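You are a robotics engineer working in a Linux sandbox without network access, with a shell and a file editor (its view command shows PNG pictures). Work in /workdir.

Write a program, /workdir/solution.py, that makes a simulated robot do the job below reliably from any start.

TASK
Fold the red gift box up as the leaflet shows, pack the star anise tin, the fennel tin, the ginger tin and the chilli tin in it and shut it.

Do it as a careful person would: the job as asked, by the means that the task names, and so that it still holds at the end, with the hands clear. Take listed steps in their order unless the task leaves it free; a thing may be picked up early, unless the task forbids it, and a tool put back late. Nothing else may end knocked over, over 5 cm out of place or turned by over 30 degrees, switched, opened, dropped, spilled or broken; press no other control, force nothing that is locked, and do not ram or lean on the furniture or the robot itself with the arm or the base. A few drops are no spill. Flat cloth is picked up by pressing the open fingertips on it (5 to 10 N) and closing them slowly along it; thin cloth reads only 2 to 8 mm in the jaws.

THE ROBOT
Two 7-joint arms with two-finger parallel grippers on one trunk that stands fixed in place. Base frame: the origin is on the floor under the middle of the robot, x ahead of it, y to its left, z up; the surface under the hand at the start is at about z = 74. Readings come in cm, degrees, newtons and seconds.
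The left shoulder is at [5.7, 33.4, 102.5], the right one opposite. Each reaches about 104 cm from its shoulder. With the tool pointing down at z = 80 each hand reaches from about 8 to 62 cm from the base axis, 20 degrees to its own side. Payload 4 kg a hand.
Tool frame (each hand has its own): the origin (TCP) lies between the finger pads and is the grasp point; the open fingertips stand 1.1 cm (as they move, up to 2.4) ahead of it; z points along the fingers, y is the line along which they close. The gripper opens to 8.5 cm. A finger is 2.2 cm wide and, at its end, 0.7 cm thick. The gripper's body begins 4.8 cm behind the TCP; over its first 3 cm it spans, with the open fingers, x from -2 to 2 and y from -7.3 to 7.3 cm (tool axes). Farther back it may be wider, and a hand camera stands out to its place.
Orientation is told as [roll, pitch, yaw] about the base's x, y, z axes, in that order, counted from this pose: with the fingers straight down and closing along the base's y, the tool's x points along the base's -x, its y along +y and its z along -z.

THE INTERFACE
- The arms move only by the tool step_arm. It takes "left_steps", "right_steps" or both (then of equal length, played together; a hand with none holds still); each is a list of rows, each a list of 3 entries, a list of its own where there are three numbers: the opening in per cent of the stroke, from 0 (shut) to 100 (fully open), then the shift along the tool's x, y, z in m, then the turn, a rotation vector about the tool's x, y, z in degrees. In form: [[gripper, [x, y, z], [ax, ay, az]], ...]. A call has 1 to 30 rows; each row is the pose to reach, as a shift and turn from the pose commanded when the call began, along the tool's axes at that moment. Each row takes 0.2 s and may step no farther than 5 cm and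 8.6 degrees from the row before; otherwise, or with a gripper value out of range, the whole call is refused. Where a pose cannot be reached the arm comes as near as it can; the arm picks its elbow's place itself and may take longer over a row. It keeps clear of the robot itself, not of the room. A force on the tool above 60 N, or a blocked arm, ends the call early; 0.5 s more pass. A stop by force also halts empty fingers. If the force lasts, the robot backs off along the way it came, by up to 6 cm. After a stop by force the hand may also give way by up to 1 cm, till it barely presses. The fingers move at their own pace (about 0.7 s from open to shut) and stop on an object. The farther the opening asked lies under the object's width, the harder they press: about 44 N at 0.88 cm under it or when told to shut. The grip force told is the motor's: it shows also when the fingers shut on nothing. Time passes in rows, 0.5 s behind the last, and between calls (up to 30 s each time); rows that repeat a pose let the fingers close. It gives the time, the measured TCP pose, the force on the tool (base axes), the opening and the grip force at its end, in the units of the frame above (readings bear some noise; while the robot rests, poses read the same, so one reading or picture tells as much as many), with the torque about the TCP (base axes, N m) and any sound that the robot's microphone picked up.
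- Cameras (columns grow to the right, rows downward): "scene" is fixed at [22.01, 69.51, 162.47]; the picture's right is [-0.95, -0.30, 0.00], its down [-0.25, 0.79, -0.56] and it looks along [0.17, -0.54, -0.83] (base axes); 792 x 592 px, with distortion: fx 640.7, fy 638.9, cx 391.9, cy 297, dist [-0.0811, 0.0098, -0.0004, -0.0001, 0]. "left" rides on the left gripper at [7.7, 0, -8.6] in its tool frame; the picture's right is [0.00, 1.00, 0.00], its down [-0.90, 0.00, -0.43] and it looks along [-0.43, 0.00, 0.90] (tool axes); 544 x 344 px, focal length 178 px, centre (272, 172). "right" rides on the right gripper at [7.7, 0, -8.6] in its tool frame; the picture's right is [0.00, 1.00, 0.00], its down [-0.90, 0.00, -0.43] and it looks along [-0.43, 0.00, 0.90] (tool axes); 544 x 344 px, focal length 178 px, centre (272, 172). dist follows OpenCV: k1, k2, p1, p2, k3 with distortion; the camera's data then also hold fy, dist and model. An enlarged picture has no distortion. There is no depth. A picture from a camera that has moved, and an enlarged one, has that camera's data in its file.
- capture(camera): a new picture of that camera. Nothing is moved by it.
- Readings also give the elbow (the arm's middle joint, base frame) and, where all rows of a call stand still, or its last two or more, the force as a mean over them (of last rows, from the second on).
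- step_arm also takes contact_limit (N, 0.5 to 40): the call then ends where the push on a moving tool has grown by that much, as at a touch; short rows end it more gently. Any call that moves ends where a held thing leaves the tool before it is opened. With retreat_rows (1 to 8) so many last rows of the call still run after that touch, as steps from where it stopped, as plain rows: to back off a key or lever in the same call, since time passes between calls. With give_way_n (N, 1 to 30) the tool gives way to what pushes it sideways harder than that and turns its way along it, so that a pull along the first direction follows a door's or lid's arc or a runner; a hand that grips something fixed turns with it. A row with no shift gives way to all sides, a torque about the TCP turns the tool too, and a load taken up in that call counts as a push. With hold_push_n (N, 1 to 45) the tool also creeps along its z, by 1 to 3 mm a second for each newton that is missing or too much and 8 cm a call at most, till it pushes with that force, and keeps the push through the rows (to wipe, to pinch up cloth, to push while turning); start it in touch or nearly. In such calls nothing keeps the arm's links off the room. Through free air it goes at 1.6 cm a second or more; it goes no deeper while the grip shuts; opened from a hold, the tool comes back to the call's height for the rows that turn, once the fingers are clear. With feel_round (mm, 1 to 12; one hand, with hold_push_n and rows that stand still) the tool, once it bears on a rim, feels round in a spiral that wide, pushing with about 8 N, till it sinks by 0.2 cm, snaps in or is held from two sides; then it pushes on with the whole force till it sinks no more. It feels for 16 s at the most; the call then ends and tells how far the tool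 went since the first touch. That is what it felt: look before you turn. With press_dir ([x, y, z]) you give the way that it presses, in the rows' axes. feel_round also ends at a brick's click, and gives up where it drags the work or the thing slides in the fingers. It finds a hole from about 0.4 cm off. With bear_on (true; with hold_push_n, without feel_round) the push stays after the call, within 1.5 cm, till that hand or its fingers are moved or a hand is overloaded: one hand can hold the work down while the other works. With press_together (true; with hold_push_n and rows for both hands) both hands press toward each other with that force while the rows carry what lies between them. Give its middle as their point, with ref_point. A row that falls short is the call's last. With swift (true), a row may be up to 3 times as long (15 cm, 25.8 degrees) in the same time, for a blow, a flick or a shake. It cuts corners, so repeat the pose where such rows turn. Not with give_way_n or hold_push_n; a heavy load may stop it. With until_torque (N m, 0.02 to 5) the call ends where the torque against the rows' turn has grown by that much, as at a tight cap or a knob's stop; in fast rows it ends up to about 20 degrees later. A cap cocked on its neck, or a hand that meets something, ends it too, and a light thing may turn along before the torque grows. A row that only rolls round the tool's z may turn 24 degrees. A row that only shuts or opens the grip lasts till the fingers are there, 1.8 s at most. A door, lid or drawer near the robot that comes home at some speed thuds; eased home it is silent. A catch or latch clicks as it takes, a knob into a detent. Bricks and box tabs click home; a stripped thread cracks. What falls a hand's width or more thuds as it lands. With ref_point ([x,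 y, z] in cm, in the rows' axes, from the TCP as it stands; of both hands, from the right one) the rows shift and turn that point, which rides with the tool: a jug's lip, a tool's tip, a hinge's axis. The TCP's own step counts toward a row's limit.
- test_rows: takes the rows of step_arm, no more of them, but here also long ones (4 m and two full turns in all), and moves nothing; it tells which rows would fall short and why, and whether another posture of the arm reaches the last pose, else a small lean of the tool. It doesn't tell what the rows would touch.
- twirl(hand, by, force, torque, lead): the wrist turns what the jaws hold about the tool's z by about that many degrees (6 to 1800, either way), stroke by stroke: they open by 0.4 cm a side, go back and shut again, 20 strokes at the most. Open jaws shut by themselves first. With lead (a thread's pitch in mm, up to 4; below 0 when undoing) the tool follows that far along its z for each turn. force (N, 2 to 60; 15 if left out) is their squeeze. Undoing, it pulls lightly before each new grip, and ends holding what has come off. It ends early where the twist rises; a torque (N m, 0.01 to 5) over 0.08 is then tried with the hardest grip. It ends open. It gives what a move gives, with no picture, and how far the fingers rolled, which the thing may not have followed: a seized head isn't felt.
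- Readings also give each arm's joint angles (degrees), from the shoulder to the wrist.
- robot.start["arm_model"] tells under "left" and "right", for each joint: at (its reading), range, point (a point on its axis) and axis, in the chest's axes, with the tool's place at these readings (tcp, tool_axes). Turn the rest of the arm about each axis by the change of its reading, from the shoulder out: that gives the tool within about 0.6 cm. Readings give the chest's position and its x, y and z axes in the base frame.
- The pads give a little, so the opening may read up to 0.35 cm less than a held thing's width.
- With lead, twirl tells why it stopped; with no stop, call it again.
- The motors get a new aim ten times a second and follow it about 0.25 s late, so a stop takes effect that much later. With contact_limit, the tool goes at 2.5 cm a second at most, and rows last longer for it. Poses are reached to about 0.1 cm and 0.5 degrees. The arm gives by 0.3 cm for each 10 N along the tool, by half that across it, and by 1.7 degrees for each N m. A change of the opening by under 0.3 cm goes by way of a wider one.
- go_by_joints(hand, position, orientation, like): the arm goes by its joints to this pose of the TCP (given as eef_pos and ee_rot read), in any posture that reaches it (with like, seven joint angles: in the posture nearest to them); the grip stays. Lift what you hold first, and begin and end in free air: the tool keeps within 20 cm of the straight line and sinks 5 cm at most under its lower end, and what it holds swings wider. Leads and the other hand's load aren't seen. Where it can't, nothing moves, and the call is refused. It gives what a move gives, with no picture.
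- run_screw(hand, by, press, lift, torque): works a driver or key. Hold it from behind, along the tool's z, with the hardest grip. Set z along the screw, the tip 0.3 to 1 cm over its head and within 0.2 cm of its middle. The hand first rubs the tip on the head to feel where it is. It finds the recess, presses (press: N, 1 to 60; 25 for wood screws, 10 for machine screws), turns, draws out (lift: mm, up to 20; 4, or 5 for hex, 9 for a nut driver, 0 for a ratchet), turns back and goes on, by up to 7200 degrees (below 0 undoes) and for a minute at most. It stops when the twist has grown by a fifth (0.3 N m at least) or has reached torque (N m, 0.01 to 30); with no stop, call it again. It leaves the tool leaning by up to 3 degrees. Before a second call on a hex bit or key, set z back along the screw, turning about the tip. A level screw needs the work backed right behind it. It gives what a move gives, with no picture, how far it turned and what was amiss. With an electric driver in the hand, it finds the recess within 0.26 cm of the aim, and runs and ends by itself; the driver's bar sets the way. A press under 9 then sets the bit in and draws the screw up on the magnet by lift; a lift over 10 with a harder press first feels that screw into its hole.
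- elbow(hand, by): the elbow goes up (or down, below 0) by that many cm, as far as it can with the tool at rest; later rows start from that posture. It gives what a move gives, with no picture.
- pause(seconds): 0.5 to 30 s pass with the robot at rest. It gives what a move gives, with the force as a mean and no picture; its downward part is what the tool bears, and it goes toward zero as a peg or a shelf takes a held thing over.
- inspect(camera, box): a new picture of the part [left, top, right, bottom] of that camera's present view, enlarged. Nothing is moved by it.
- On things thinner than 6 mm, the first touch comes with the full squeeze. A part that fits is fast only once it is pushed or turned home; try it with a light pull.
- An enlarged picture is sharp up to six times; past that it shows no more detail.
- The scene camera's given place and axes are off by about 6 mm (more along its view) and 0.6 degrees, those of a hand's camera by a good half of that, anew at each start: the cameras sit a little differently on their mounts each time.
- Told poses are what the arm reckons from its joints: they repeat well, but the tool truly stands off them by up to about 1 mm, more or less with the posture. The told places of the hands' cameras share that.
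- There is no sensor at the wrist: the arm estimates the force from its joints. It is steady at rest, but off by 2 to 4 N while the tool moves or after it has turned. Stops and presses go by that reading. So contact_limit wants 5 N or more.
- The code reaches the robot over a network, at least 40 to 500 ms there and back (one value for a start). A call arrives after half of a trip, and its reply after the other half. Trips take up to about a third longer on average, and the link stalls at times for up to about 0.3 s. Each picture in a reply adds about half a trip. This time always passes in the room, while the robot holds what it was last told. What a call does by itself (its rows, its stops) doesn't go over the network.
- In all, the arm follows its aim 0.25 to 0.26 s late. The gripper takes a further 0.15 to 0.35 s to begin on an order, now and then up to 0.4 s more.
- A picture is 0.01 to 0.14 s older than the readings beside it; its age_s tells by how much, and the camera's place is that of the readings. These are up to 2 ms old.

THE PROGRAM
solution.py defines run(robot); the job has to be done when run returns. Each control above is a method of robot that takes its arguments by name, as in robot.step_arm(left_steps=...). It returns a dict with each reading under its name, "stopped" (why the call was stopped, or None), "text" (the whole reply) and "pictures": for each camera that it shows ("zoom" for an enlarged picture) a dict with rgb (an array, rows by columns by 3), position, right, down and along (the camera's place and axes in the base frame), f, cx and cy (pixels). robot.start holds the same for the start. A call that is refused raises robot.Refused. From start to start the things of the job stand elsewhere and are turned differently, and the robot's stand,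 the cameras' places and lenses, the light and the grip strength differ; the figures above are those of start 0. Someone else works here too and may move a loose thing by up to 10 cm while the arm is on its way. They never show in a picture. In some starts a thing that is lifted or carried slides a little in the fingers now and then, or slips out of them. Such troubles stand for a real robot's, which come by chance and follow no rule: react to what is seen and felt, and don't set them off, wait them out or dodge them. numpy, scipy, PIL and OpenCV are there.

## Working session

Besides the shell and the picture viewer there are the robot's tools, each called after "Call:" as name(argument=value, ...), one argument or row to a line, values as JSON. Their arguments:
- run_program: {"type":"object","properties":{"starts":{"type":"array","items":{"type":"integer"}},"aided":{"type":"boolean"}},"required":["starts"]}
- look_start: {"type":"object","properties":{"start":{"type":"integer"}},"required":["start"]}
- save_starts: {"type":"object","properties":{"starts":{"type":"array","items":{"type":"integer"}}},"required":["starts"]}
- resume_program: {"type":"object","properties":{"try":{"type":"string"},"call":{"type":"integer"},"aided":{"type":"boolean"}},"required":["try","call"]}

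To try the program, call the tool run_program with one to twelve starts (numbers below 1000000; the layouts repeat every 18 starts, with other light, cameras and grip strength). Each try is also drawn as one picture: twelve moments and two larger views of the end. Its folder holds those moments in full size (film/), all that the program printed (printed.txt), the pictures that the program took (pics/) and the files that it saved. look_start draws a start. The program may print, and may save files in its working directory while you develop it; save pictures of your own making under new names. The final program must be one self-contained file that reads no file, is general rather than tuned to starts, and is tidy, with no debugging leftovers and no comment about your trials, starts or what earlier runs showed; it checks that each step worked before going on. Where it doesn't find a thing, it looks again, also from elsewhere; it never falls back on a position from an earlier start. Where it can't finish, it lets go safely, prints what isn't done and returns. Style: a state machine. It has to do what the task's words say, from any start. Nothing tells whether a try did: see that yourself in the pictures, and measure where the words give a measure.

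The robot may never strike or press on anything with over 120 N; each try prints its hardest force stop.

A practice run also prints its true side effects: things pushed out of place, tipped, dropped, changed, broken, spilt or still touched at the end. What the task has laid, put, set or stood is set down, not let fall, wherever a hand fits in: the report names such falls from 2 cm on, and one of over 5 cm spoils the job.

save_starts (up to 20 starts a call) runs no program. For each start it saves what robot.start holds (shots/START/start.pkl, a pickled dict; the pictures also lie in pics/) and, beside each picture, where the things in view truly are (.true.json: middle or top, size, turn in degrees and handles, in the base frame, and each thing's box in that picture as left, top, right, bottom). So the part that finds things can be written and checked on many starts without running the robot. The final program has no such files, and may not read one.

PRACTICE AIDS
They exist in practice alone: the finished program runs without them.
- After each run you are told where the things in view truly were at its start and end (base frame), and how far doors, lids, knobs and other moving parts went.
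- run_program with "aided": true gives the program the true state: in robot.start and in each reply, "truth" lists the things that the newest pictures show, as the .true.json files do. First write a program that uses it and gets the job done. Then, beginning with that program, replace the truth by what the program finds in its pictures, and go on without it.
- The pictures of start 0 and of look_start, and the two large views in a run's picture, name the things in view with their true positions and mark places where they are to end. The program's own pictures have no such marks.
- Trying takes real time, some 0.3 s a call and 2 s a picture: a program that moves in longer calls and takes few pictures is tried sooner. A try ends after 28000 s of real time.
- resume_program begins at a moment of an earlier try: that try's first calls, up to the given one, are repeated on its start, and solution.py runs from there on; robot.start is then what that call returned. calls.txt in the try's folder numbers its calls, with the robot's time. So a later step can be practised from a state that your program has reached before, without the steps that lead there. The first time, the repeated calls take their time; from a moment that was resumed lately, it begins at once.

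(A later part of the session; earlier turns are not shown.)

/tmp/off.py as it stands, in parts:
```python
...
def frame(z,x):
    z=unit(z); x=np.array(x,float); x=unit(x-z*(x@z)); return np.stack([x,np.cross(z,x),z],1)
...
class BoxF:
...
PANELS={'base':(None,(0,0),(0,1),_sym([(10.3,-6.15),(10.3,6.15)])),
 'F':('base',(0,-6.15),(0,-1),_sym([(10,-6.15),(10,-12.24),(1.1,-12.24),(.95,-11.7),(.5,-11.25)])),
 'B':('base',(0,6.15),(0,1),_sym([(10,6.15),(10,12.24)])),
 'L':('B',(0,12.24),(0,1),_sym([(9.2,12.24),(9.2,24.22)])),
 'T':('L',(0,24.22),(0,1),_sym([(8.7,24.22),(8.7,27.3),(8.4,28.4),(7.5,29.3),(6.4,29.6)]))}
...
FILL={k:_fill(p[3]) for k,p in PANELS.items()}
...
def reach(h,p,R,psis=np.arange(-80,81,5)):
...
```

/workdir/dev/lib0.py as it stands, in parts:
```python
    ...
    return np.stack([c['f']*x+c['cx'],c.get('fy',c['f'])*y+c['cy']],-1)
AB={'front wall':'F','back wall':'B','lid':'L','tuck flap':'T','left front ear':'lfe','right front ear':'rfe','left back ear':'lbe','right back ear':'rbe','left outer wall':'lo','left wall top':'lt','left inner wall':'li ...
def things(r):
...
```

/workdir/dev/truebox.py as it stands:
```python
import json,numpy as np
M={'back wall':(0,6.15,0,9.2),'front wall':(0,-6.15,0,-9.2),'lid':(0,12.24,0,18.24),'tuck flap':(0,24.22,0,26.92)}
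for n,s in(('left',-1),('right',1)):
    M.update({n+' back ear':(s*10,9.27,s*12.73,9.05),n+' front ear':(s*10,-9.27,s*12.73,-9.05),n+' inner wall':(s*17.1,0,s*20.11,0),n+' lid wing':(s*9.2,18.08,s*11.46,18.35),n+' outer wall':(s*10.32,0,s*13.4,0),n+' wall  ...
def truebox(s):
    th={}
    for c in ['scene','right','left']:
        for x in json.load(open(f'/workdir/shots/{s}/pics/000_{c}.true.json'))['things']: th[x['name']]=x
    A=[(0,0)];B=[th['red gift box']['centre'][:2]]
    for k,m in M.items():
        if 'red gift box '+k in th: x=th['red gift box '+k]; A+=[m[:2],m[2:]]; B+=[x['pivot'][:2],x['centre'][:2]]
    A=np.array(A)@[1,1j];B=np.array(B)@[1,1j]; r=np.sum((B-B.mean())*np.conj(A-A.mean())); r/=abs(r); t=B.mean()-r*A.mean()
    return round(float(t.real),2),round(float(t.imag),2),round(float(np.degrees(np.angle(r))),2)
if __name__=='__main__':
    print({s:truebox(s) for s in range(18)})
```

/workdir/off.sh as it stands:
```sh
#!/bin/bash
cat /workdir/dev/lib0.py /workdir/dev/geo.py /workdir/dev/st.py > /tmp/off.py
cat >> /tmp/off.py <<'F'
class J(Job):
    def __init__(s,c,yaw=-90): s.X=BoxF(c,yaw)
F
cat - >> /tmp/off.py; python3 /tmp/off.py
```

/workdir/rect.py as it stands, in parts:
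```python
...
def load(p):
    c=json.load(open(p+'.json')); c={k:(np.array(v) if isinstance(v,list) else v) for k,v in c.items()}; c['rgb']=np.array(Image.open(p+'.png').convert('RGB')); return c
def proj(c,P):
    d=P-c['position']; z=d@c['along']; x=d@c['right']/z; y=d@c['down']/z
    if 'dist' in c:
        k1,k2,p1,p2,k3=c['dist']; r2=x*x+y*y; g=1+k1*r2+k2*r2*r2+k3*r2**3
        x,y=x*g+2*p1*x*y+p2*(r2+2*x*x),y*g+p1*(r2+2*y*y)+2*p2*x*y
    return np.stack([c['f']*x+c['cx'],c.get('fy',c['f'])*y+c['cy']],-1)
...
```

View /tmp/a.png

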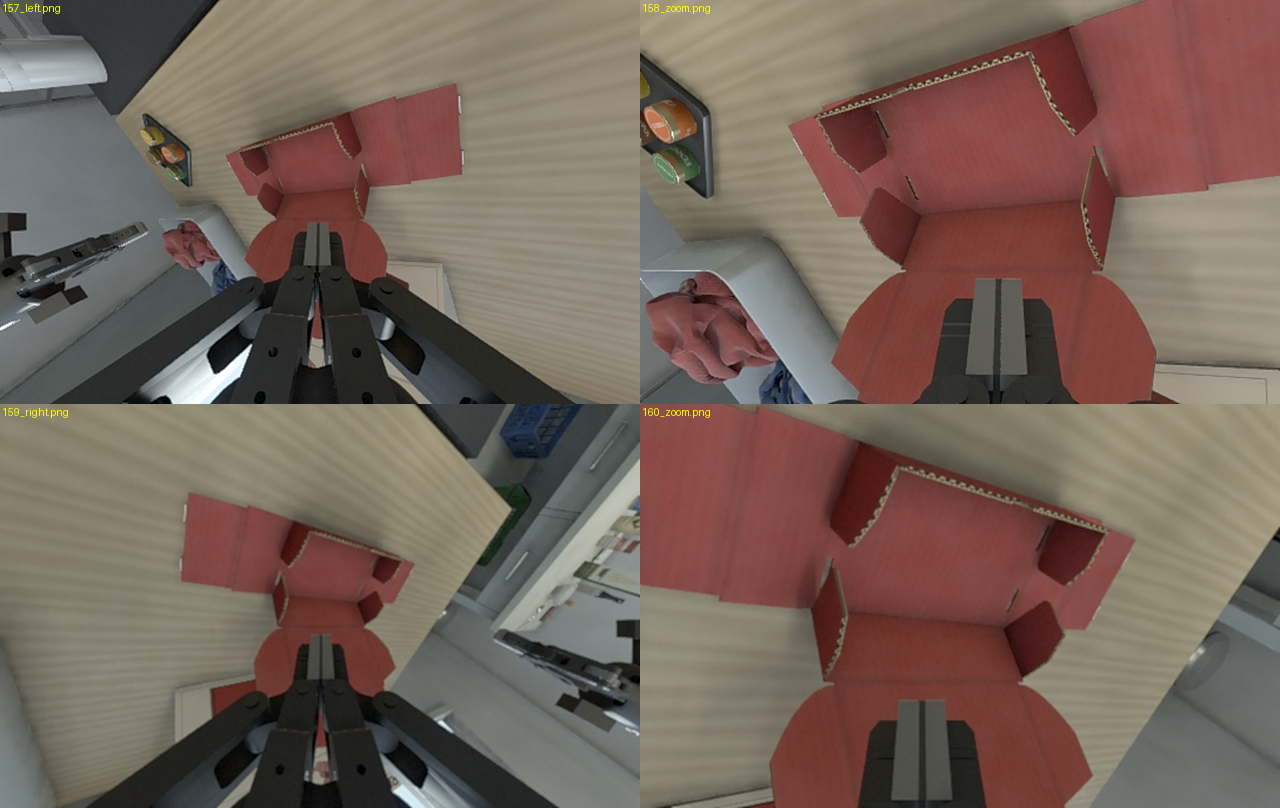

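```bash
cd /workdir; ./off.sh <<'E'
import sys,json; sys.path[:0]=['/workdir','/workdir/dev']
from rect import load
from truebox import truebox
from PIL import Image
P=np.vstack([v for v in FILL.values()]); T=[]; TT={}
for s in range(36):
  for cam in('left','right'):
    c=load(f'/workdir/shots/{s}/pics/000_{cam}'); x,y,a=truebox(s); B=BoxF((x,y),a); m=np.zeros((344,544),np.uint8)
    for k,p in PANELS.items():
        Q=np.array([B.P(u,v,.3) for u,v in p[3]]); cv2.fillPoly(m,[np.round(proj(c,Q)).astype(np.int32)],1)
    ok=np.zeros_like(m); ok[:185]=1; k=np.ones((9,9),np.uint8)
    i=(cv2.erode(m,k)*ok)>0; o=((cv2.dilate(m,k,iterations=4)-cv2.dilate(m,k))*ok)>0
    L=np.log(c['rgb'].astype(float)+4); rg=L[...,0]-L[...,1]; gb=L[...,1]-L[...,2]
    if i.sum()>500:
        T.append(np.r_[np.percentile(rg[i],[2,50]),np.median(gb[i]),np.percentile(rg[o],[50,98]),np.median(gb[o]),np.median(c['rgb'][o][:,1]),np.median(c['rgb'][i][:,1])])
T=np.array(T); print('box rg2,50 gb | table rg50,98 gb G | box G'); print(np.percentile(T,[0,10,50,90,100],0))
ims=[]
for s in range(36):
    c=load(f'/workdir/shots/{s}/pics/000_right'); th=[x for x in json.load(open(f'/workdir/shots/{s}/pics/000_right.true.json'))['things'] if x['name'].endswith(' tin')]
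    if len(th)==4:
        q=proj(c,np.mean([x['centre'] for x in th],0)); ims.append(cv2.resize(cv2.getRectSubPix(c['rgb'],(130,130),tuple(q)),(220,220)))
print(len(ims)); Image.fromarray(np.vstack([np.hstack(ims[i*6:i*6+6]) for i in range(2)])).save('/tmp/a.png')
E
```

```text
box rg2,50 gb | table rg50,98 gb G | box G
[[  0.59   0.75   0.     0.03   0.04   0.17  75.    31.  ]
 [  0.64   0.79   0.03   0.06   0.08   0.2   93.    40.  ]
 [  0.71   0.82   0.06   0.09   0.12   0.22 107.5   47.  ]
 [  0.74   0.85   0.1    0.12   0.16   0.26 125.9   56.  ]
 [  0.81   0.9    0.13   0.18   0.73   0.28 156.    69.  ]]
36
```

View /tmp/a.png

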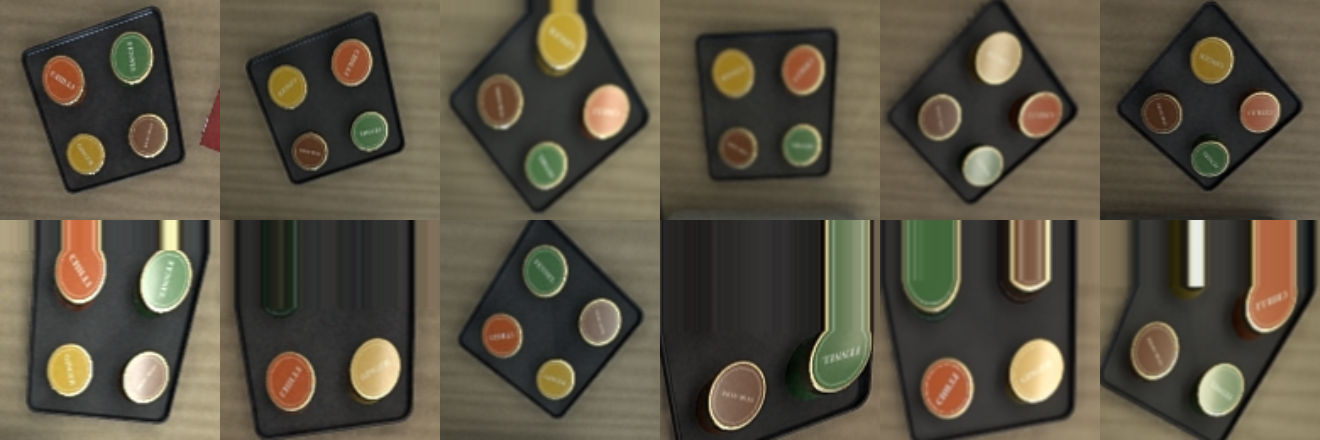

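```bash
cd /workdir; cat runs/*/printed.txt | grep -E "^(NOTE|STOP|LEFT)|Refused" | sed -E 's/[-0-9.]+/#/g' | cut -c1-330 | sort | uniq -c | sort -rn | head -24; python3 -c "
import pickle;s=pickle.load(open('/workdir/shots/3/start.pkl','rb'));print([k for k in s]);print(s['arm_model']['left'])"; ls runs | tail -3
```

```text
     15 NOTE ['stops so far: #, the hardest at # N']
      4 NOTE ['right hand out of reach, approached as far as the arm can: row # (row #: joint # at its end (# is at the shoulder); short by # cm and # degrees)']
      4 LEFT stopped in row # (right hand): the held thing left the tool; the commanded pose is now the measured one
      3 STOP stopped in row # (left hand): the force on the tool changed by as much as was asked; the commanded pose now lies on the row's line, as far along as the tool got
      3 NOTE ['heard: click, click']
      2 Refused: it found no way there; nothing moved
      2 NOTE ["right hand out of reach, approached as far as the arm can: row # (row #: the arm would meet the robot's body; short by # cm and # degrees)"]
      1 ['Refused', 'start']
      1 STOP stopped in row # (right hand): the force on the tool changed by as much as was asked; the
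      1 STOP stopped in row # (right hand): the arm was blocked; the commanded pose is now the measure
      1 STOP stopped in row # (left hand): the held thing left the tool; the commanded pose is now the 
      1 STOP stopped in row # (left hand): the held thing left the tool; the commanded pose is now the
      1 STOP stopped in row # (left hand): the force on the tool passed its limit at # N (the readings
['stopped', 'text', 'time_s', 'left_eef_pos', 'left_ee_rot', 'left_force', 'left_ft_torque', 'left_grip_width', 'left_grip_force', 'left_joint angles', 'left_elbow', 'right_eef_pos', 'right_ee_rot', 'right_force', 'right_ft_torque', 'right_grip_width', 'right_grip_force', 'right_joint angles', 'right_elbow', 'chest position', 'chest axes', 'pictures', 'arm_model']
{'at': [-12.03, 30.7, -47.43, 82.07, 22.69, 77.07, 143.52], 'range': [[-175.0, 175.0], [-126.0, 126.0], [-175.0, 175.0], [2.0, 145.0], [-175.0, 175.0], [-117.0, 117.0], [-175.0, 175.0]], 'point': [[6.0, 33.0, -12.84], [5.89, 33.53, 0.0], [16.26, 36.39, 18.09], [26.46, 38.12, 36.42], [42.51, 25.55, 32.0], [50.8, 19.41, 29.64], [50.8, 19.39, 12.89]], 'axis': [[0.0, 0.0, -1.0], [-0.2084, 0.978, 0.0], [0.4993, 0.1064, 0.8599], [0.4783, 0.7936, -0.376], [0.7844, -0.5786, -0.2234], [0.5936, 0.8048, 0.0001], [0.0004, -0.0002, -1.0]], 'slides': [False, False, False, False, False, False, False], 'tcp': [50.81, 19.39, -1.31], 'tool_axes': [[-1.0, -0.0012, -0.0004], [-0.0012, 1.0, -0.0002], [0.0004, -0.0002, -1.0]]}
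054_start2
055_start2
057_start2
```

```bash
mkdir -p /workdir/src; cd /workdir; cat > src/1_model.py <<'E'
"""Fold the flat gift box, pack the four spice tins into it and shut it.

The program is a state machine. After every step it looks at the box with both
hand cameras, fits a hinged model of the card to the pictures, and takes the
first step of the leaflet that is not done yet; a step that failed is thus
simply taken again.

Lengths are in cm, angles in degrees and forces in N. In the box frame u points
to the right, v from the front wall to the back wall and w up.
"""
import re
from collections import Counter, namedtuple
from enum import Enum
from itertools import product

import cv2
import numpy as np
from scipy.spatial.distance import cdist
from scipy.spatial.transform import Rotation

TABLE = 74.0
HANDS = ("left", "right")
OTHER = {"left": "right", "right": "left"}
SIGN = {"left": -1, "right": 1, "front": -1, "back": 1}
U, V, UP = np.eye(3)


class Trouble(Exception):
    """A step did not go as it should."""


def require(condition, complaint):
    if not condition:
        raise Trouble(complaint)


# ---------------------------------------------------------------- geometry

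def unit(vector):
    return np.asarray(vector, float) / np.linalg.norm(vector)


def turn(axis, angle):
    """The rotation matrix for an angle about an axis."""
    return cv2.Rodrigues(unit(axis) * np.radians(angle))[0]


def rotvec(matrix):
    return np.degrees(Rotation.from_matrix(matrix).as_rotvec())


def from_rotvec(vector):
    return cv2.Rodrigues(np.radians(vector))[0]


def swing(start, toward, angle):
    """The direction that lies by an angle from one unit vector toward another."""
    return start * np.cos(np.radians(angle)) + toward * np.sin(np.radians(angle))


def wrap(angle):
    return (angle + 180) % 360 - 180


def span(first, last, step):
    """Even values from first to last, no more than a step apart."""
    return np.linspace(first, last, 2 + int(abs(last - first) / step))


def tool_axes(along, camera):
    """Tool axes with the fingers along one direction and the camera toward another."""
    z = unit(along)
    x = unit(camera - z * (camera @ z))
    return np.stack([x, np.cross(z, x), z], 1)


def leaning(toward, angle, camera):
    """Axes of a downward tool whose wrist leans toward a level direction."""
    return turn(np.cross(UP, toward), angle) @ tool_axes(-UP, camera)


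# ------------------------------------------------------------- the gripper

STROKE = 8.5
HALF_FINGER = 1.1
CAMERA_PLACE = np.array([7.7, 0, -8.6])
# The corners of the shut fingers' end, from the middle between the fingertips.
TIP_CORNERS = np.array([(a * HALF_FINGER, b * y, z) for a in (-1, 1) for b in (-1, 1)
                        for y, z in ((0.75, 0), (1.3, -0.6))])


def tip_ahead(opening):
    """How far the fingertips stand ahead of the TCP."""
    return np.interp(opening, np.linspace(0, STROKE, 9),
                     [2.40, 2.42, 2.39, 2.32, 2.20, 2.02, 1.78, 1.48, 1.09])


class Pose(namedtuple("Pose", "place axes opening")):
    """The TCP's place, the tool's axes (as columns) and the opening of the fingers."""

    @classmethod
    def at_tip(cls, tip, axes, opening=0.0):
        return cls(tip - axes[:, 2] * tip_ahead(opening), axes, opening)

    def tip(self):
        return self.place + self.axes[:, 2] * tip_ahead(self.opening)

    def shifted(self, shift):
        return self._replace(place=self.place + shift)

    def backed(self, distance):
        return self.shifted(-self.axes[:, 2] * distance)

    def opened(self, opening):
        return self._replace(opening=opening)

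    def balls(self):
        """Centres and radii of balls that fill the fingers, links, camera and wrist."""
        half, tip = self.opening / 2, tip_ahead(self.opening)
        balls = [(0, 0, -6.8, 2), (0, 0, -11.3, 3.8), (5.8, 0, -15.3, 2.2)]
        balls += [(0, 0, -z, 4.7) for z in range(16, 33, 4)]
        for s in (-1, 1):
            balls += [(7.6, s * 0.6, -9.8, 2.3), (5.8, s * 2.6, -15.3, 2.2), (-4, s, -10, 1.8)]
            for z, radius in ((0.45, 0.45), (1.3, 0.65), (2.3, 0.65), (3.3, 0.65), (4.4, 0.85)):
                balls += [(x, s * (half + radius), tip - z, radius) for x in (-0.6, 0.6)]
            knuckle = (5.5 + half / 6, tip - 8.8 - half / 4)
            for y, z in np.linspace((half + 2.4, tip - 5), knuckle, 4):
                balls.append((0, s * y, z, 0.9))
            for y, z in np.linspace((half + 0.9, tip - 5.2), (2.8, -7), 4):
                balls += [(x, s * y, z, 0.9) for x in (-1.2, 1.2)]
        balls = np.array(balls)
        return balls[:, :3] @ self.axes.T + self.place, balls[:, 3]


def gap(balls, others):
    """The least distance between two sets of balls."""
    return (cdist(balls[0], others[0]) - balls[1][:, None] - others[1]).min()


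# ----------------------------------------------------------------- the box

CARD = 0.3
WALL = 6.09          # height of the walls
HALF_DEPTH = 6.15    # v of the back wall's hinge
EAR_HINGE = 10.0     # u of the ears' hinges, and of the middle of a finished side wall
EAR = 5.62
SIDE_HINGE = 10.32
SIDE_END = 23.0
WING_HINGE = 9.2
LID = 11.98
TIN_RADIUS, TIN_HEIGHT = 2.3, 3.2

Panel = namedtuple("Panel", "parent hinge axis outline")


def cut_blank():
    """The panels of the flat blank, each after the one that it hangs on."""
    def panel(parent, hinge, outline):
        hinge = np.array([*hinge, CARD / 2])
        outline = np.array(outline, np.float32)
        if cv2.contourArea(outline, oriented=True) < 0:
            outline = outline[::-1]
        return Panel(parent, hinge, np.cross(hinge, UP),
                     np.c_[outline, np.full(len(outline), CARD / 2)])

    def both_sides(half):
        return half + [(-u, v) for u, v in half[::-1]]

    panels = {
        "base": panel(None, (0, 0), both_sides([(10.3, -6.15), (10.3, 6.15)])),
        "front": panel("base", (0, -6.15), both_sides(
            [(10, -6.15), (10, -12.24), (1.1, -12.24), (0.95, -11.7), (0.5, -11.25)])),
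        "back": panel("base", (0, 6.15), both_sides([(10, 6.15), (10, 12.24)])),
        "lid": panel("back", (0, 12.24), both_sides([(9.2, 12.24), (9.2, 24.22)])),
        "tuck": panel("lid", (0, 24.22), both_sides(
            [(8.7, 24.22), (8.7, 27.3), (8.4, 28.4), (7.5, 29.3), (6.4, 29.6)])),
    }
    ear = [(10, 6.45), (15.2, 6.45), (15.62, 6.9), (15.62, 10.4), (13.2, 11.75), (10, 11.95)]
    wing = [(9.2, 12.5), (10.6, 12.8), (11.9, 13.8), (13.2, 15.6), (14.33, 17.6), (14.33, 21.7),
            (9.2, 23.5)]
    for side in HANDS:
        for name, parent, outline in (
                ("front ear", "front", [(u, -v) for u, v in ear]),
                ("back ear", "back", ear),
                ("outer", "base", [(10.32, -6.25), (16.43, -6.25), (16.43, 6.25), (10.32, 6.25)]),
                ("top", side + " outer", [(16.43, -5.88), (17.1, -5.85), (17.1, 5.85), (16.43, 5.88)]),
                ("inner", side + " top", [(17.1, -5.85), (23, -5.55), (23, 5.55), (17.1, 5.85)]),
                ("wing", "lid", wing)):
            outline = [(SIGN[side] * u, v) for u, v in outline]
            panels[f"{side} {name}"] = panel(parent, (outline[0][0], 0), outline)
    return panels


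def dot_panel(outline):
    """Points all over a panel."""
    edges = [np.linspace(a, b, 2 + int(np.linalg.norm(b - a)))
             for a, b in zip(outline, np.roll(outline, -1, 0))]
    middle = outline.mean(0)
    return np.vstack([middle + (np.vstack(edges) - middle) * f for f in (1, 0.65, 0.3)])


PANELS = cut_blank()
HINGES = [name for name in PANELS if name != "base"]
DOTS = {name: dot_panel(panel.outline) for name, panel in PANELS.items()}


class Box(dict):
    """Where the box stands (x, y, z, yaw) and how far each panel is folded."""

    @classmethod
    def flat(cls, x, y, yaw):
        return cls(dict.fromkeys(HINGES, 0.0), x=x, y=y, z=TABLE, yaw=yaw)

    def but(self, changes):
        return Box({**self, **changes})

    @property
    def origin(self):
        return np.array([self["x"], self["y"], self["z"]])

    @property
    def axes(self):
        return turn(UP, self["yaw"])

    def point(self, local):
        return self.origin + self.axes @ local

    def local(self, point):
        return (point - self.origin) @ self.axes

    def pose(self, tip, axes, opening=0.0):
        """The hand's pose for a fingertip place and tool axes in the box frame."""
        return Pose.at_tip(self.point(tip), self.axes @ axes, opening)

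    def frames(self):
        """For each panel, the rotation and shift from the flat blank into the room."""
        frames = {"base": (self.axes, self.origin)}
        for name in HINGES:
            panel = PANELS[name]
            axes, shift = frames[panel.parent]
            folded = axes @ turn(panel.axis, self[name])
            frames[name] = folded, shift + (axes - folded) @ panel.hinge
        return frames

    def dots(self):
        return np.vstack([DOTS[name] @ axes.T + shift
                          for name, (axes, shift) in self.frames().items()])


class Flap(namedtuple("Flap", "hinge flat inward")):
    """A hinge in the box frame: a point on it, the flap's way at 0 and at 90 degrees."""

    def along(self, angle):
        return swing(self.flat, self.inward, angle)

    def normal(self, angle):
        return self.along(angle + 90)

    def point(self, angle, radius, inside=-CARD / 2):
        """A point at some distance from the hinge; by default, on the outer face."""
        return self.hinge + self.along(angle) * radius + self.normal(angle) * inside


def wall_flap(end, u=0.0):
    return Flap(np.array([u, SIGN[end] * HALF_DEPTH, CARD / 2]), SIGN[end] * V, UP)


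def ear_flap(side, end, wall_angle, height=0.0):
    wall = wall_flap(end, SIGN[side] * EAR_HINGE)
    return Flap(wall.point(wall_angle, height, 0), SIGN[side] * U, wall.normal(wall_angle))


def lid_flap(back_angle, u=0.0):
    back = wall_flap("back", u)
    return Flap(back.point(back_angle, WALL, 0), back.along(back_angle), back.normal(back_angle))


def tuck_flap(lid, lid_angle):
    return Flap(lid.point(lid_angle, LID, 0), lid.along(lid_angle), lid.normal(lid_angle))


E
cat > src/2_hands.py <<'E'
# --------------------------------------------------------- moving the hands

class Arm:
    """The kinematics of one arm."""

    def __init__(self, start, hand):
        model = start["arm_model"][hand]
        chest, axes = np.array(start["chest position"]), np.array(start["chest axes"])
        self.sign = -SIGN[hand]
        self.zero = np.array(model["at"])
        self.low, self.high = np.array(model["range"]).T
        self.points = np.array(model["point"]) @ axes + chest
        self.joint_axes = np.array(model["axis"]) @ axes
        self.tcp = np.array(model["tcp"]) @ axes + chest
        self.tool = from_rotvec(rotvec((np.array(model["tool_axes"]) @ axes).T))

    def forward(self, joints):
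        """The tool's pose, and the joints' places and axes."""
        rotation, shift, points, axes = np.eye(3), np.zeros(3), [], []
        for point, axis, angle in zip(self.points, self.joint_axes, joints - self.zero):
            points.append(rotation @ point + shift)
            axes.append(rotation @ axis)
            rotation = rotation @ turn(axis, angle)
            shift = points[-1] - rotation @ point
        return Pose(rotation @ self.tcp + shift, rotation @ self.tool, 0), np.array(points), np.array(axes)

    def posture(self, pose):
        """The joint angles for a pose, with the elbow up."""
        wrist = pose.backed(np.linalg.norm(self.tcp - self.points[5])).place - self.points[0]
        bearing = np.degrees(np.arctan2(wrist[1], wrist[0]))
        heading = np.degrees(np.arctan2(pose.axes[1, 0] + pose.axes[0, 1],
                                        pose.axes[0, 0] - pose.axes[1, 1]))
        joints = np.array([-self.sign * bearing, 35, 0, 95, 0, 50, self.sign * (bearing - heading)])
        weights = np.array([1, 1, 0.15, 1, 1, 1, 1])
        for _ in range(60):
            now, points, axes = self.forward(joints)
            error = np.r_[(pose.place - now.place) / 30, np.radians(rotvec(pose.axes @ now.axes.T))]
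            if np.linalg.norm(error) < 1e-3:
                break
            slope = np.vstack([np.cross(axes, now.place - points).T / 30, axes.T]) * weights
            change = weights * (slope.T @ np.linalg.solve(slope @ slope.T + 1e-3 * np.eye(6), error))
            joints += np.degrees(change) * min(1, 0.4 / np.abs(change).max())
        return wrap(joints)

    def ease(self, pose):
        """How many degrees the joints stay from their ends at a pose."""
        joints = self.posture(pose)
        miss = np.linalg.norm(self.forward(joints)[0].place - pose.place)
        return np.minimum(joints - self.low, self.high - joints).min() - 10 * miss

    def balls(self, pose):
        """Balls along the arm's links, from its foot to the wrist."""
        points = self.forward(self.posture(pose))[1]
        centres = np.linspace(points[:-1], points[1:], 5).reshape(-1, 3)
        return centres, np.full(len(centres), 5.0)


class Hands:
    """Moves both hands along poses and keeps track of where they were sent."""

    def __init__(self, robot):
        self.robot = robot
        self.reading = robot.start
        self.arms = {hand: Arm(robot.start, hand) for hand in HANDS}
        self.aim = {hand: self.measured(hand) for hand in HANDS}
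        self.clicks = 0

    def measured(self, hand):
        axes = Rotation.from_euler("xyz", self.reading[hand + "_ee_rot"], degrees=True).as_matrix()
        return Pose(np.array(self.reading[hand + "_eef_pos"]), axes * [-1, 1, -1], self.width(hand))

    def width(self, hand):
        return self.reading[hand + "_grip_width"]

    def force(self, hand):
        return np.array(self.reading.get(hand + "_mean force", self.reading[hand + "_force"]))

    def joints(self, hand):
        return np.array(self.reading[hand + "_joint angles"])

    def resync(self, hand):
        self.aim[hand] = self.measured(hand).opened(self.aim[hand].opening)

    def send(self, paths, **options):
        """Play up to 30 poses of each hand in one call."""
        for hand, path in paths.items():
            start = self.aim[hand]
            options[hand + "_steps"] = [
                [float(np.clip(100 * pose.opening / STROKE, 0, 100)),
                 ((pose.place - start.place) @ start.axes / 100).tolist(),
                 rotvec(start.axes.T @ pose.axes).tolist()] for pose in path]
        self.reading = self.robot.step_arm(**options)
        self.clicks += "".join(re.findall("heard:.*", self.reading["text"])).count("click")
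        for hand, path in paths.items():
            self.aim[hand] = path[-1]

    def play(self, paths, carrying=False):
        """Play poses row by row, going on after harmless interruptions."""
        while any(paths.values()):
            self.send({hand: path[:30] for hand, path in paths.items()})
            stop, done = self.reading["stopped"], 30
            short = re.search(r"out of reach.*?row (\d+).*short by ([\d.]+) cm and ([\d.]+)",
                              self.reading["text"])
            if stop or short:
                row = short or re.search(r"row (\d+)", stop)
                done = int(row[1]) if row else done
                for hand, path in paths.items():
                    self.aim[hand] = path[:done][-1]
                    self.resync(hand)
                require(not stop or ("left the tool" in stop and not carrying), stop)
                require(not short or (float(short[2]) < 1.5 and float(short[3]) < 10),
                        "a pose is out of reach")
            paths = {hand: path[done:] for hand, path in paths.items()}

    def rows(self, hand, poses, step=4.0, turning=8.0):
        """Poses with more between them, so that no row is too long."""
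        rows, last = [], self.aim[hand]
        for pose in poses:
            shift, twist = pose.place - last.place, rotvec(last.axes.T @ pose.axes)
            count = 1 + int(max(np.linalg.norm(shift) / step, np.linalg.norm(twist) / turning))
            rows += [Pose(last.place + shift * f, last.axes @ from_rotvec(twist * f),
                          last.opening + (pose.opening - last.opening) * f)
                     for f in np.arange(1, count + 1) / count]
            last = pose
        return rows

    def move(self, hand, *poses, step=4.0, turning=8.0, rest=0, carrying=False):
        rows = self.rows(hand, poses, step, turning)
        self.play({hand: rows + rows[-1:] * rest}, carrying)

    def grip(self, hand, opening):
        """Open or shut the fingers and return the width at which they end."""
        if opening != self.aim[hand].opening:
            self.move(hand, self.aim[hand].opened(opening))
        return self.width(hand)

    def press(self, hand, force, keep=False):
        """Press straight down; with keep, go on pressing till the hand is moved."""
        self.send({hand: [self.aim[hand]] * 5}, hold_push_n=force, bear_on=keep,
                  press_dir=(-UP @ self.aim[hand].axes).tolist())
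        self.resync(hand)
        require(not self.reading["stopped"], self.reading["stopped"])

    def touch(self, hand, pose, force):
        """Go gently toward a pose and tell whether something was met on the way."""
        self.send({hand: self.rows(hand, [pose], step=0.4)}, contact_limit=force)
        if self.reading["stopped"]:
            self.resync(hand)
        return bool(self.reading["stopped"])

    def by_joints(self, hand, pose):
        """Go to a pose in free air, taking the posture with the elbow up."""
        arm = self.arms[hand]
        angles = Rotation.from_matrix(pose.axes * [-1, 1, -1]).as_euler("xyz", degrees=True)
        self.reading = self.robot.go_by_joints(
            hand=hand, position=pose.place.tolist(), orientation=angles.tolist(),
            like=np.clip(arm.posture(pose), arm.low, arm.high).tolist())
        self.resync(hand)

    def route(self, hand, goal, things):
        """Poses that lead to the goal clear of the things and of the other hand."""
        arm, start = self.arms[hand], self.aim[hand]
        postures = np.linspace(self.joints(hand), arm.posture(goal), 13)
        turns = [start.axes] + [arm.forward(q)[0].axes for q in postures[1:-1]] + [goal.axes]
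        things = [np.concatenate(pair) for pair in zip(things, self.aim[OTHER[hand]].balls())]
        wanted = min(2.5, gap(start.balls(), things) - 0.3, gap(goal.balls(), things) - 0.3)
        top = max(start.place[2], goal.place[2])
        ends = [(start.place, goal.place)]
        ends += [(np.r_[start.place[:2], z], np.r_[goal.place[:2], z]) for z in (top, top + 6, top + 12)]
        ends += [(end, end) for back, out, place in product((8, 0), (0, 12), ends[1])
                 for end in [place + (-back, arm.sign * out, 0)]]
        rated = []
        for first, last in ends:
            way = [Pose(place, axes, start.opening)
                   for place, axes in zip(np.linspace(first, last, len(turns)), turns)] + [goal]
            rows = self.rows(hand, way, step=3)
            lack = max(wanted - min(gap(pose.balls(), things) for pose in rows), 0)
            lack += 5 * (first is not start.place and min(map(arm.ease, way[:-1:4])) < -8)
            if lack == 0:
                return rows
            rated.append((lack, rows))
        lack, rows = min(rated, key=lambda entry: entry[0])
        require(lack < 2.2, f"there is no free way for the {hand} hand")
        return rows

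    def travel(self, hand, goal, things, carrying=False):
        """Go to a pose through free air."""
        self.play({hand: self.route(hand, goal, things)}, carrying)
        self.resync(hand)


E
```

```text
(no output)
```

```bash
cd /workdir; cat > src/3_eyes.py <<'E'
# ------------------------------------------------------------------ seeing

PLACE = ("x", "y", "yaw")
BACKGROUND, CUT_EDGE, FIRST_FACE = 0, 1, 2


def sample(image, pixels):
    """The image's values at a 2-D array of pixel positions."""
    return cv2.remap(image, pixels.astype(np.float32), None, cv2.INTER_LINEAR)


class View:
    """A picture from a hand camera; the mount holds that camera's error in place and turn."""

    def __init__(self, picture, mount, blockers):
        self.mount = mount
        self.told_place = np.array(picture["position"], float)
        self.told_axes = np.array([picture[key] for key in ("right", "down", "along")], float).T
        self.focal = picture["f"]
        self.centre = np.array([picture["cx"], picture["cy"]]) - 0.5
        self.rgb = cv2.GaussianBlur(np.asarray(picture["rgb"], np.float32), (0, 0), 0.6) + 4
        self.paleness = np.minimum(self.rgb[..., 1] / self.rgb[..., 0], 0.95)
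        self.red = np.clip((0.8 - self.paleness) / 0.18, 0, 1)
        self.clear = self.unblocked(*blockers)

    def camera(self):
        return (self.told_place + self.told_axes @ self.mount[:3],
                self.told_axes @ from_rotvec(self.mount[3:]))

    def project(self, points):
        """The pixel positions and depths of points in the room."""
        place, axes = self.camera()
        local = (points - place) @ axes
        return self.centre + self.focal * local[..., :2] / np.maximum(local[..., 2:], 0.1), local[..., 2]

    def unblocked(self, centres, radii):
        """1 where no part of a hand stands in the picture, else 0."""
        height, width = self.red.shape
        pixels = np.stack(np.meshgrid(np.arange(2, width, 4), np.arange(2, height, 4)), -1)
        rays = np.dstack([pixels - self.centre, np.full(pixels.shape[:2], self.focal)])
        rays /= np.linalg.norm(rays, axis=2, keepdims=True)
        local = (centres - self.told_place) @ self.told_axes
        tangent = (local ** 2).sum(1) - (radii + 0.55) ** 2
        hit = (rays @ local[tangent > 0].T > np.sqrt(tangent[tangent > 0])).any(2)
        return cv2.resize((~hit).astype(np.float32), (width, height), interpolation=cv2.INTER_NEAREST)

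    def faces(self, frames):
        """For each panel, +1 if the camera sees its inner face, else -1."""
        place = self.camera()[0]
        return {name: 1 if (place - shift) @ axes[:, 2] > CARD / 2 else -1
                for name, (axes, shift) in frames.items()}

    def draw(self, box, stride=1):
        """What each pixel would show: the background, a cut edge or the face of a panel."""
        labels = np.zeros(self.red[::stride, ::stride].shape, np.uint8)
        nearness = np.zeros(labels.shape, np.float32)
        frames = box.frames()
        for label, (name, face) in enumerate(self.faces(frames).items(), FIRST_FACE):
            axes, shift = frames[name]
            outline = PANELS[name].outline + np.array([[face * UP], [-face * UP]]) * CARD / 2
            corners, depths = self.project(outline @ axes.T + shift)
            corners /= stride
            low = np.maximum(corners.min((0, 1)), 0).astype(int)
            high = np.minimum(corners.max((0, 1)) + 2, labels.shape[::-1]).astype(int)
            if depths.min() < 1 or (high <= low).any():
                continue
            patch = np.zeros((high - low)[::-1], np.uint8)
            fine = np.round((corners - low) * 16).astype(np.int32)
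            cv2.fillConvexPoly(patch, cv2.convexHull(fine.reshape(-1, 2)), CUT_EDGE, shift=4)
            cv2.fillPoly(patch, fine[:1], label, shift=4)
            plane = np.linalg.lstsq(np.c_[corners[0] - low, np.ones(len(depths[0]))],
                                    1 / depths[0], rcond=None)[0]
            near = np.add.outer(np.arange(len(patch)) * plane[1] + plane[2],
                                np.arange(len(patch.T)) * plane[0])
            near = near.clip(1 / depths[0].max(), 1 / depths[0].min())
            window = np.s_[low[1]:high[1], low[0]:high[0]]
            front = (patch > 0) & (near > nearness[window])
            np.copyto(labels[window], patch, where=front)
            np.copyto(nearness[window], near, where=front)
        return labels

    def misfit(self, box, stride=2):
        """Grows where red and model disagree, and where a face is unevenly shaded."""
        clear = self.clear[::stride, ::stride] > 0
        labels = self.draw(box, stride)[clear]
        red = self.red[::stride, ::stride][clear]
        face = labels >= FIRST_FACE
        shade = np.log(self.rgb[::stride, ::stride, 1][clear][face])
        labels, weight = labels[face], red[face]
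        mean = np.bincount(labels, shade * weight) / (np.bincount(labels, weight) + 1e-6)
        return np.abs(red - face).sum() + weight @ np.minimum(np.abs(shade - mean[labels]), 0.4)

    def missing(self, box):
        """The number of pixels that should be red and are not, and of all that should be."""
        face = (self.draw(box) >= FIRST_FACE) * self.clear
        face = cv2.erode(face, np.ones((5, 5)))
        return np.array([(face * (self.red < 0.2)).sum(), face.sum()])

    def edges(self, box, reach):
        """Pairs points on the model's outlines with the nearby end of the red in the picture.

        Gives a function for the pixel distances of the pairs, and the number of points tried.
        """
        frames = box.frames()
        faces = np.array(list(self.faces(frames).values()))[RIM.panel, None]
        points = RIM.point + faces * UP * CARD / 2

        def pixels_of(frames, points, panel):
            axes, shifts = (np.array(part)[panel] for part in zip(*frames.values()))
            return self.project(np.einsum("nij,nj->ni", axes, points) + shifts)[0]

        pixels = pixels_of(frames, points, RIM.panel)
        along = pixels_of(frames, points + 0.05 * RIM.along, RIM.panel) - pixels
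        outward = faces * along[:, ::-1] * [-1, 1] / (np.linalg.norm(along, axis=1)[:, None] + 1e-9)
        steps = np.arange(-reach - 3, reach + 4.0)
        lines = pixels[:, None] + steps[:, None] * outward[:, None]
        labels = cv2.remap(self.draw(box), lines.astype(np.float32), None, cv2.INTER_NEAREST)
        tried = ((labels[:, reach + 1] == RIM.panel + FIRST_FACE) & (labels[:, reach + 5] < FIRST_FACE)
                 & (sample(self.clear, lines).min(1) > 0.99))

        rise = np.maximum(np.gradient(sample(self.paleness, lines), axis=1), 0)
        merit = rise * np.roll(sample(self.red, lines), 3, 1) * np.exp(-(steps / reach) ** 2)
        peak = merit[:, 3:-3].argmax(1)[:, None] + np.arange(1, 6)
        rise = np.take_along_axis(rise, peak, 1)
        found = tried & (merit[:, 3:-3].max(1) > 0.02) & (rise.sum(1) > 0.15)
        weights = rise[found] ** 2
        offsets = (weights * steps[peak[found]]).sum(1) / weights.sum(1)

        def distances(frames):
            moved = pixels_of(frames, points[found], RIM.panel[found]) - pixels[found]
            return (moved * outward[found]).sum(1) - offsets

        return distances, tried.sum()

    def from_above(self, image, grid):
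        """The image laid onto a level grid of points, and where that grid is in view."""
        pixels = self.project(grid)[0]
        return sample(image, pixels), sample(self.clear, pixels) > 0.99


def trace_rim():
    """Points along all panels' outlines, with their panel's number and the outline's direction."""
    entries = []
    for number, panel in enumerate(PANELS.values()):
        for a, b in zip(panel.outline, np.roll(panel.outline, -1, 0)):
            entries += [(number, point, unit(b - a))
                        for point in np.linspace(a, b, 1 + int(np.linalg.norm(b - a) / 0.35))[1:-1]]
    return namedtuple("Rim", "panel point along")(*map(np.array, zip(*entries)))


RIM = trace_rim()


def level_grid(low, high, z, pitch):
    x, y = np.meshgrid(*(np.arange(a, b, pitch) for a, b in zip(low, high)), indexing="ij")
    return np.dstack([x, y, np.full(x.shape, z)])


def find_blank(views):
    """The flat blank's rough pose, from its shape among the red patches on the table."""
    grid = level_grid((-20, -80), (110, 100), TABLE + CARD, 1)
    votes = sum((2 * red - 1) * seen for red, seen in (view.from_above(view.red, grid) for view in views))
    votes = np.clip(votes, -1, 1).astype(np.float32)
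    rated = []
    for yaw in range(-180, 180, 4):
        shape = np.zeros((73, 73), np.float32)
        for panel in PANELS.values():
            outline = (panel.outline @ turn(UP, yaw).T)[:, 1::-1] + 36
            cv2.fillPoly(shape, [np.round(outline).astype(np.int32)], 1)
        pattern = 2 * shape - cv2.dilate(shape, np.ones((7, 7)))
        score = cv2.filter2D(votes, -1, pattern / np.abs(pattern).sum())
        x, y, _ = grid.reshape(-1, 3)[score.argmax()]
        rated.append((score.max(), x, y, yaw))
    score, *place = max(rated)
    return Box.flat(*place) if score > 0.5 else None


def scan(views, box, ranges):
    """Try out values for one quantity after the other and keep what fits the pictures best."""
    def misfit(guess):
        return sum(view.misfit(guess) for view in views)

    least = misfit(box)
    for names, changes in ranges:
        start = box
        for change in changes:
            guess = start.but({name: start[name] + change * share for name, share in names.items()})
            if all(-60 < guess[name] < 135 for name in names if name in HINGES):
                value = misfit(guess)
                if value < least - 8:
                    least, box = value, guess
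    return least, box


def refine(views, box, spreads, mounts=(), reaches=(9, 6, 4, 3, 3)):
    """Fit the outlines to the pictures; also gives the share of them that was found in place.

    Spreads tell how far each quantity may be off. The mounts listed are corrected as well.
    """
    names = list(spreads)
    spread = np.r_[[spreads[name] for name in names], [0.3, 0.3, 0.4, 0.4, 0.4, 0.4] * len(mounts)]
    prior = np.r_[[box[name] for name in names], np.zeros(6 * len(mounts))]
    values = np.concatenate([prior[:len(names)], *mounts])

    def adopt(values):
        for mount, part in zip(mounts, values[len(names):].reshape(-1, 6)):
            mount[:] = part
        return box.but(dict(zip(names, values)))

    def distances(values, matches):
        frames = adopt(values).frames()
        return np.concatenate([match(frames) for match in matches])

    for reach in reaches:
        matches, tried = zip(*(view.edges(adopt(values), reach) for view in views))
        error = distances(values, matches)
        slope = np.stack([distances(values + step, matches) - error
                          for step in np.eye(len(values)) * 0.01], 1) / 0.01
        change = np.zeros(len(values))
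        for scale in (reach, reach / 2, reach / 4, reach / 4):
            weighted = slope.T * 0.1 / (1 + ((error + slope @ change) / scale) ** 2)
            change = np.linalg.solve(weighted @ slope + np.diag(spread ** -2),
                                     (prior - values) / spread ** 2 - weighted @ error)
        values = values + change
    share = (np.abs(distances(values, matches)) < 1.5).sum() / max(sum(tried), 50)
    return adopt(values), share


Tin = namedtuple("Tin", "top colour")


def find_tins(views, low, high, height=TABLE + 3.5):
    """The round lids that lie at a height between two corners, the clearest first."""
    pitch = 0.15
    grid = level_grid(np.subtract(low, 3), np.add(high, 3), height, pitch)
    scores, weights, pictures = [], [], []
    for view in views:
        rgb, seen = view.from_above(view.rgb, grid)
        seen = cv2.erode(seen.astype(np.float32), np.ones((5, 5)))
        shade = np.log(rgb + 15)
        dx, dy = (cv2.Sobel(shade, -1, *order) / 8 for order in ((0, 1), (1, 0)))
        xx, xy, yy = (cv2.GaussianBlur((a * b).sum(2), (0, 0), 0.8)
                      for a, b in ((dx, dx), (dx, dy), (dy, dy)))
        strength = seen / (xx + yy + 0.04 ** 2)
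        score, weight = np.zeros((2, *seen.shape), np.float32)
        for angle in np.arange(40) * np.pi / 20:
            c, s = np.cos(angle), np.sin(angle)
            shift = np.round(-np.array([c, s]) * (TIN_RADIUS - 0.05) / pitch).astype(int)
            radial = ((xx - yy) * (c * c - s * s) + xy * 4 * c * s) * strength
            score += np.roll(radial, shift, (0, 1)) / 40
            weight += np.roll(seen, shift, (0, 1)) / 40
        scores.append(score * (weight > 0.6))
        weights.append(weight * (weight > 0.6))
        pictures.append(cv2.blur(rgb, (17, 17)))
    score = cv2.GaussianBlur(sum(scores) / np.maximum(sum(weights), 0.8), (0, 0), 0.7)
    tins = []
    while score.max() > 0.5:
        spot = np.unravel_index(score.argmax(), score.shape)
        colours = [picture[spot] for picture, weight in zip(pictures, weights) if weight[spot]]
        if colours:
            tins.append(Tin(grid[spot], min(colours, key=min)))
        score[np.linalg.norm(grid - grid[spot], axis=2) < 4] = 0
    return tins


E
cat > mk.sh <<'E'
#!/bin/bash
# ./mk.sh [shim files...] : solution.py = src parts + given files (use - for stdin)
cd /workdir; cat src/[1-9]_*.py "$@" > solution.py
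E
cat > off.sh <<'E'
#!/bin/bash
cd /workdir; cat src/[1-9]_*.py dev/offlib.py "$@" - > /tmp/off.py; python3 /tmp/off.py
E
cat > dev/offlib.py <<'E'
import sys,json,glob,pickle,time; sys.path[:0]=['/workdir','/workdir/dev']
from rect import load
from truebox import truebox
from PIL import Image
np.set_printoptions(precision=2,suppress=True,linewidth=200)
def own(pic,opening):
    z=.9026*np.array(pic['along'])-.4305*np.array(pic['down']); y=np.array(pic['right']); R=np.stack([np.cross(y,z),y,z],1)
    return Pose(pic['position']-R@CAMERA_PLACE,R,opening)
def overlay(v,box=None,tins=()):
    im=(255*np.clip(v.rgb/255,0,1)**.7).astype(np.uint8); im[v.clear<.5]=im[v.clear<.5]//2+np.array([0,0,60],np.uint8)
    if box is not None:
        L=v.draw(box); e=(L!=np.roll(L,1,0))|(L!=np.roll(L,1,1)); im[e]=im[e]//2+np.array([0,127,127],np.uint8)
    for t in tins: cv2.polylines(im,[np.round(v.project(t.top+np.array([swing(U,V,a)*2.3 for a in range(0,360,15)]))[0]).astype(np.int32)],True,(0,255,0))
    return im
def tile(ims,n=3,scale=1):
    ims=ims+[ims[0]*0]*(-len(ims)%n); im=np.vstack([np.hstack(ims[i:i+n]) for i in range(0,len(ims),n)]); Image.fromarray(cv2.resize(im,None,fx=scale,fy=scale,interpolation=cv2.INTER_AREA)).save('/tmp/a.png')
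E
./off.sh <<'E'
vs=[View(p,np.zeros(6),own(p,0).balls()) for p in (load(f'runs/057_start2/pics/{k}_zoom') for k in(158,160))]
b=Box.flat(43,23,-88).but({'front':80,'back':50})
ears=[h for h in HINGES if 'ear' in h]
t=time.time(); vs[0].misfit(b); print(time.time()-t)
R=[({k:1},np.arange(-2,2.1,.5)) for k in PLACE]+[({k:1},range(-30,31,5)) for k in('back','front')]+[({k:1},range(-120,121,6)) for k in ears]
m,b=scan(vs,b,R+R[:5]); print(m,{k:round(v,1) for k,v in b.items() if v},time.time()-t)
b,sh=refine(vs,b,{'x':2,'y':2,'yaw':5,'front':10,'back':10,**dict.fromkeys(ears,10)},[v.mount for v in vs]); print(sh,{k:round(float(v),2) for k,v in b.items() if v},[v.mount for v in vs],time.time()-t,[v.missing(b) for v in vs])
ims=[overlay(v,b) for v in vs]
E=[]
for s in range(36):
    vs=[View(p,np.zeros(6),own(p,8.5).balls()) for p in (load(f'shots/{s}/pics/000_{k}') for k in HANDS)]
    b=find_blank(vs); T=find_tins(vs,(20,-55),(65,10))
    th=[x['centre'] for x in json.load(open(f'shots/{s}/pics/000_right.true.json'))['things'] if x['name'].endswith(' tin')]
    if b: b,sh=refine(vs,b,{'x':2,'y':2,'yaw':5},[v.mount for v in vs])
    if s<18: print(s,b and np.array([b[k] for k in PLACE])-truebox(s),round(sh,2),np.array([cdist([t.top[:2]],np.array(th)[:,:2]).min() for t in T]))
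    if s==3: ims+=[overlay(v,b,T) for v in vs]
tile(ims,2,1.2)
E
```

```text
0.005820274353027344
7506.352109976793 {'front': 85, 'back': 60, 'left front ear': 78.0, 'left back ear': 78.0, 'right front ear': 90.0, 'right back ear': 84.0, 'x': np.float64(44.0), 'y': np.float64(22.0), 'z': 74.0, 'yaw': np.float64(-89.5)} 2.1816771030426025
0.8154613466334164 {'front': 89.35, 'back': 61.18, 'left front ear': 85.11, 'left back ear': 82.38, 'right front ear': 84.55, 'right back ear': 83.19, 'x': 44.11, 'y': 22.2, 'z': 74.0, 'yaw': -90.36} [array([ 0.04,  0.05,  0.37, -0.19, -0.03, -0.39]), array([-0.02, -0.27,  0.38,  0.34, -0.26,  0.24])] 2.3509693145751953 [array([   48., 62525.], dtype=float32), array([   68., 61973.], dtype=float32)]
0 [ 0.42 -0.06 -0.08] 0.95 [0.21 0.56 0.56 0.56]
1 [ 0.09 -0.25 -0.3 ] 0.89 [0.05 0.22 0.21 0.22]
2 [-0.23 -0.01  0.04] 0.91 [0.35 0.45 0.16 0.3 ]
3 [-0.09 -0.28  0.07] 0.85 [0.3  0.3  0.3  0.45]
4 [ 0.15 -0.38  0.1 ] 0.91 [ 0.46  0.64  0.34  0.5  36.8 ]
5 [ 0.1  -0.27 -0.05] 0.9 [0.22 0.16 0.11 0.16]
6 [ 0.3   0.12 -0.03] 0.94 [0.54 0.54 0.67 0.67]
7 [ 0.07 -0.05  0.22] 0.92 [0.16 0.11]
8 [ 0.08 -0.09  0.13] 0.88 [0.1  0.15 0.1  0.11]
9 [-0.25  0.28 -0.34] 0.88 [0.25 0.4 ]
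10 [ 0.04 -0.43 -0.02] 0.87 [0.35 0.3  0.25 0.21]
11 [-0.1  -0.35  0.22] 0.96 [0.11 0.21 0.11 0.2 ]
12 [0.14 0.12 0.13] 0.87 [0.32 0.18 0.62 0.96]
13 [-0.42 -0.16  0.4 ] 0.9 [0.25 0.34 0.41 0.46]
14 [-0.35  0.33  0.14] 0.96 [0.65 0.81 0.89 0.56]
15 [ 0.17 -0.08 -0.35] 0.92 [0.45 0.05 0.11 0.25]
16 [-0.05 -0.04  0.28] 0.93 [0.52 0.67 0.22 0.25]
17 [0.19 0.15 0.08] 0.92 [ 0.34  0.4   0.32  0.47 19.83]
```

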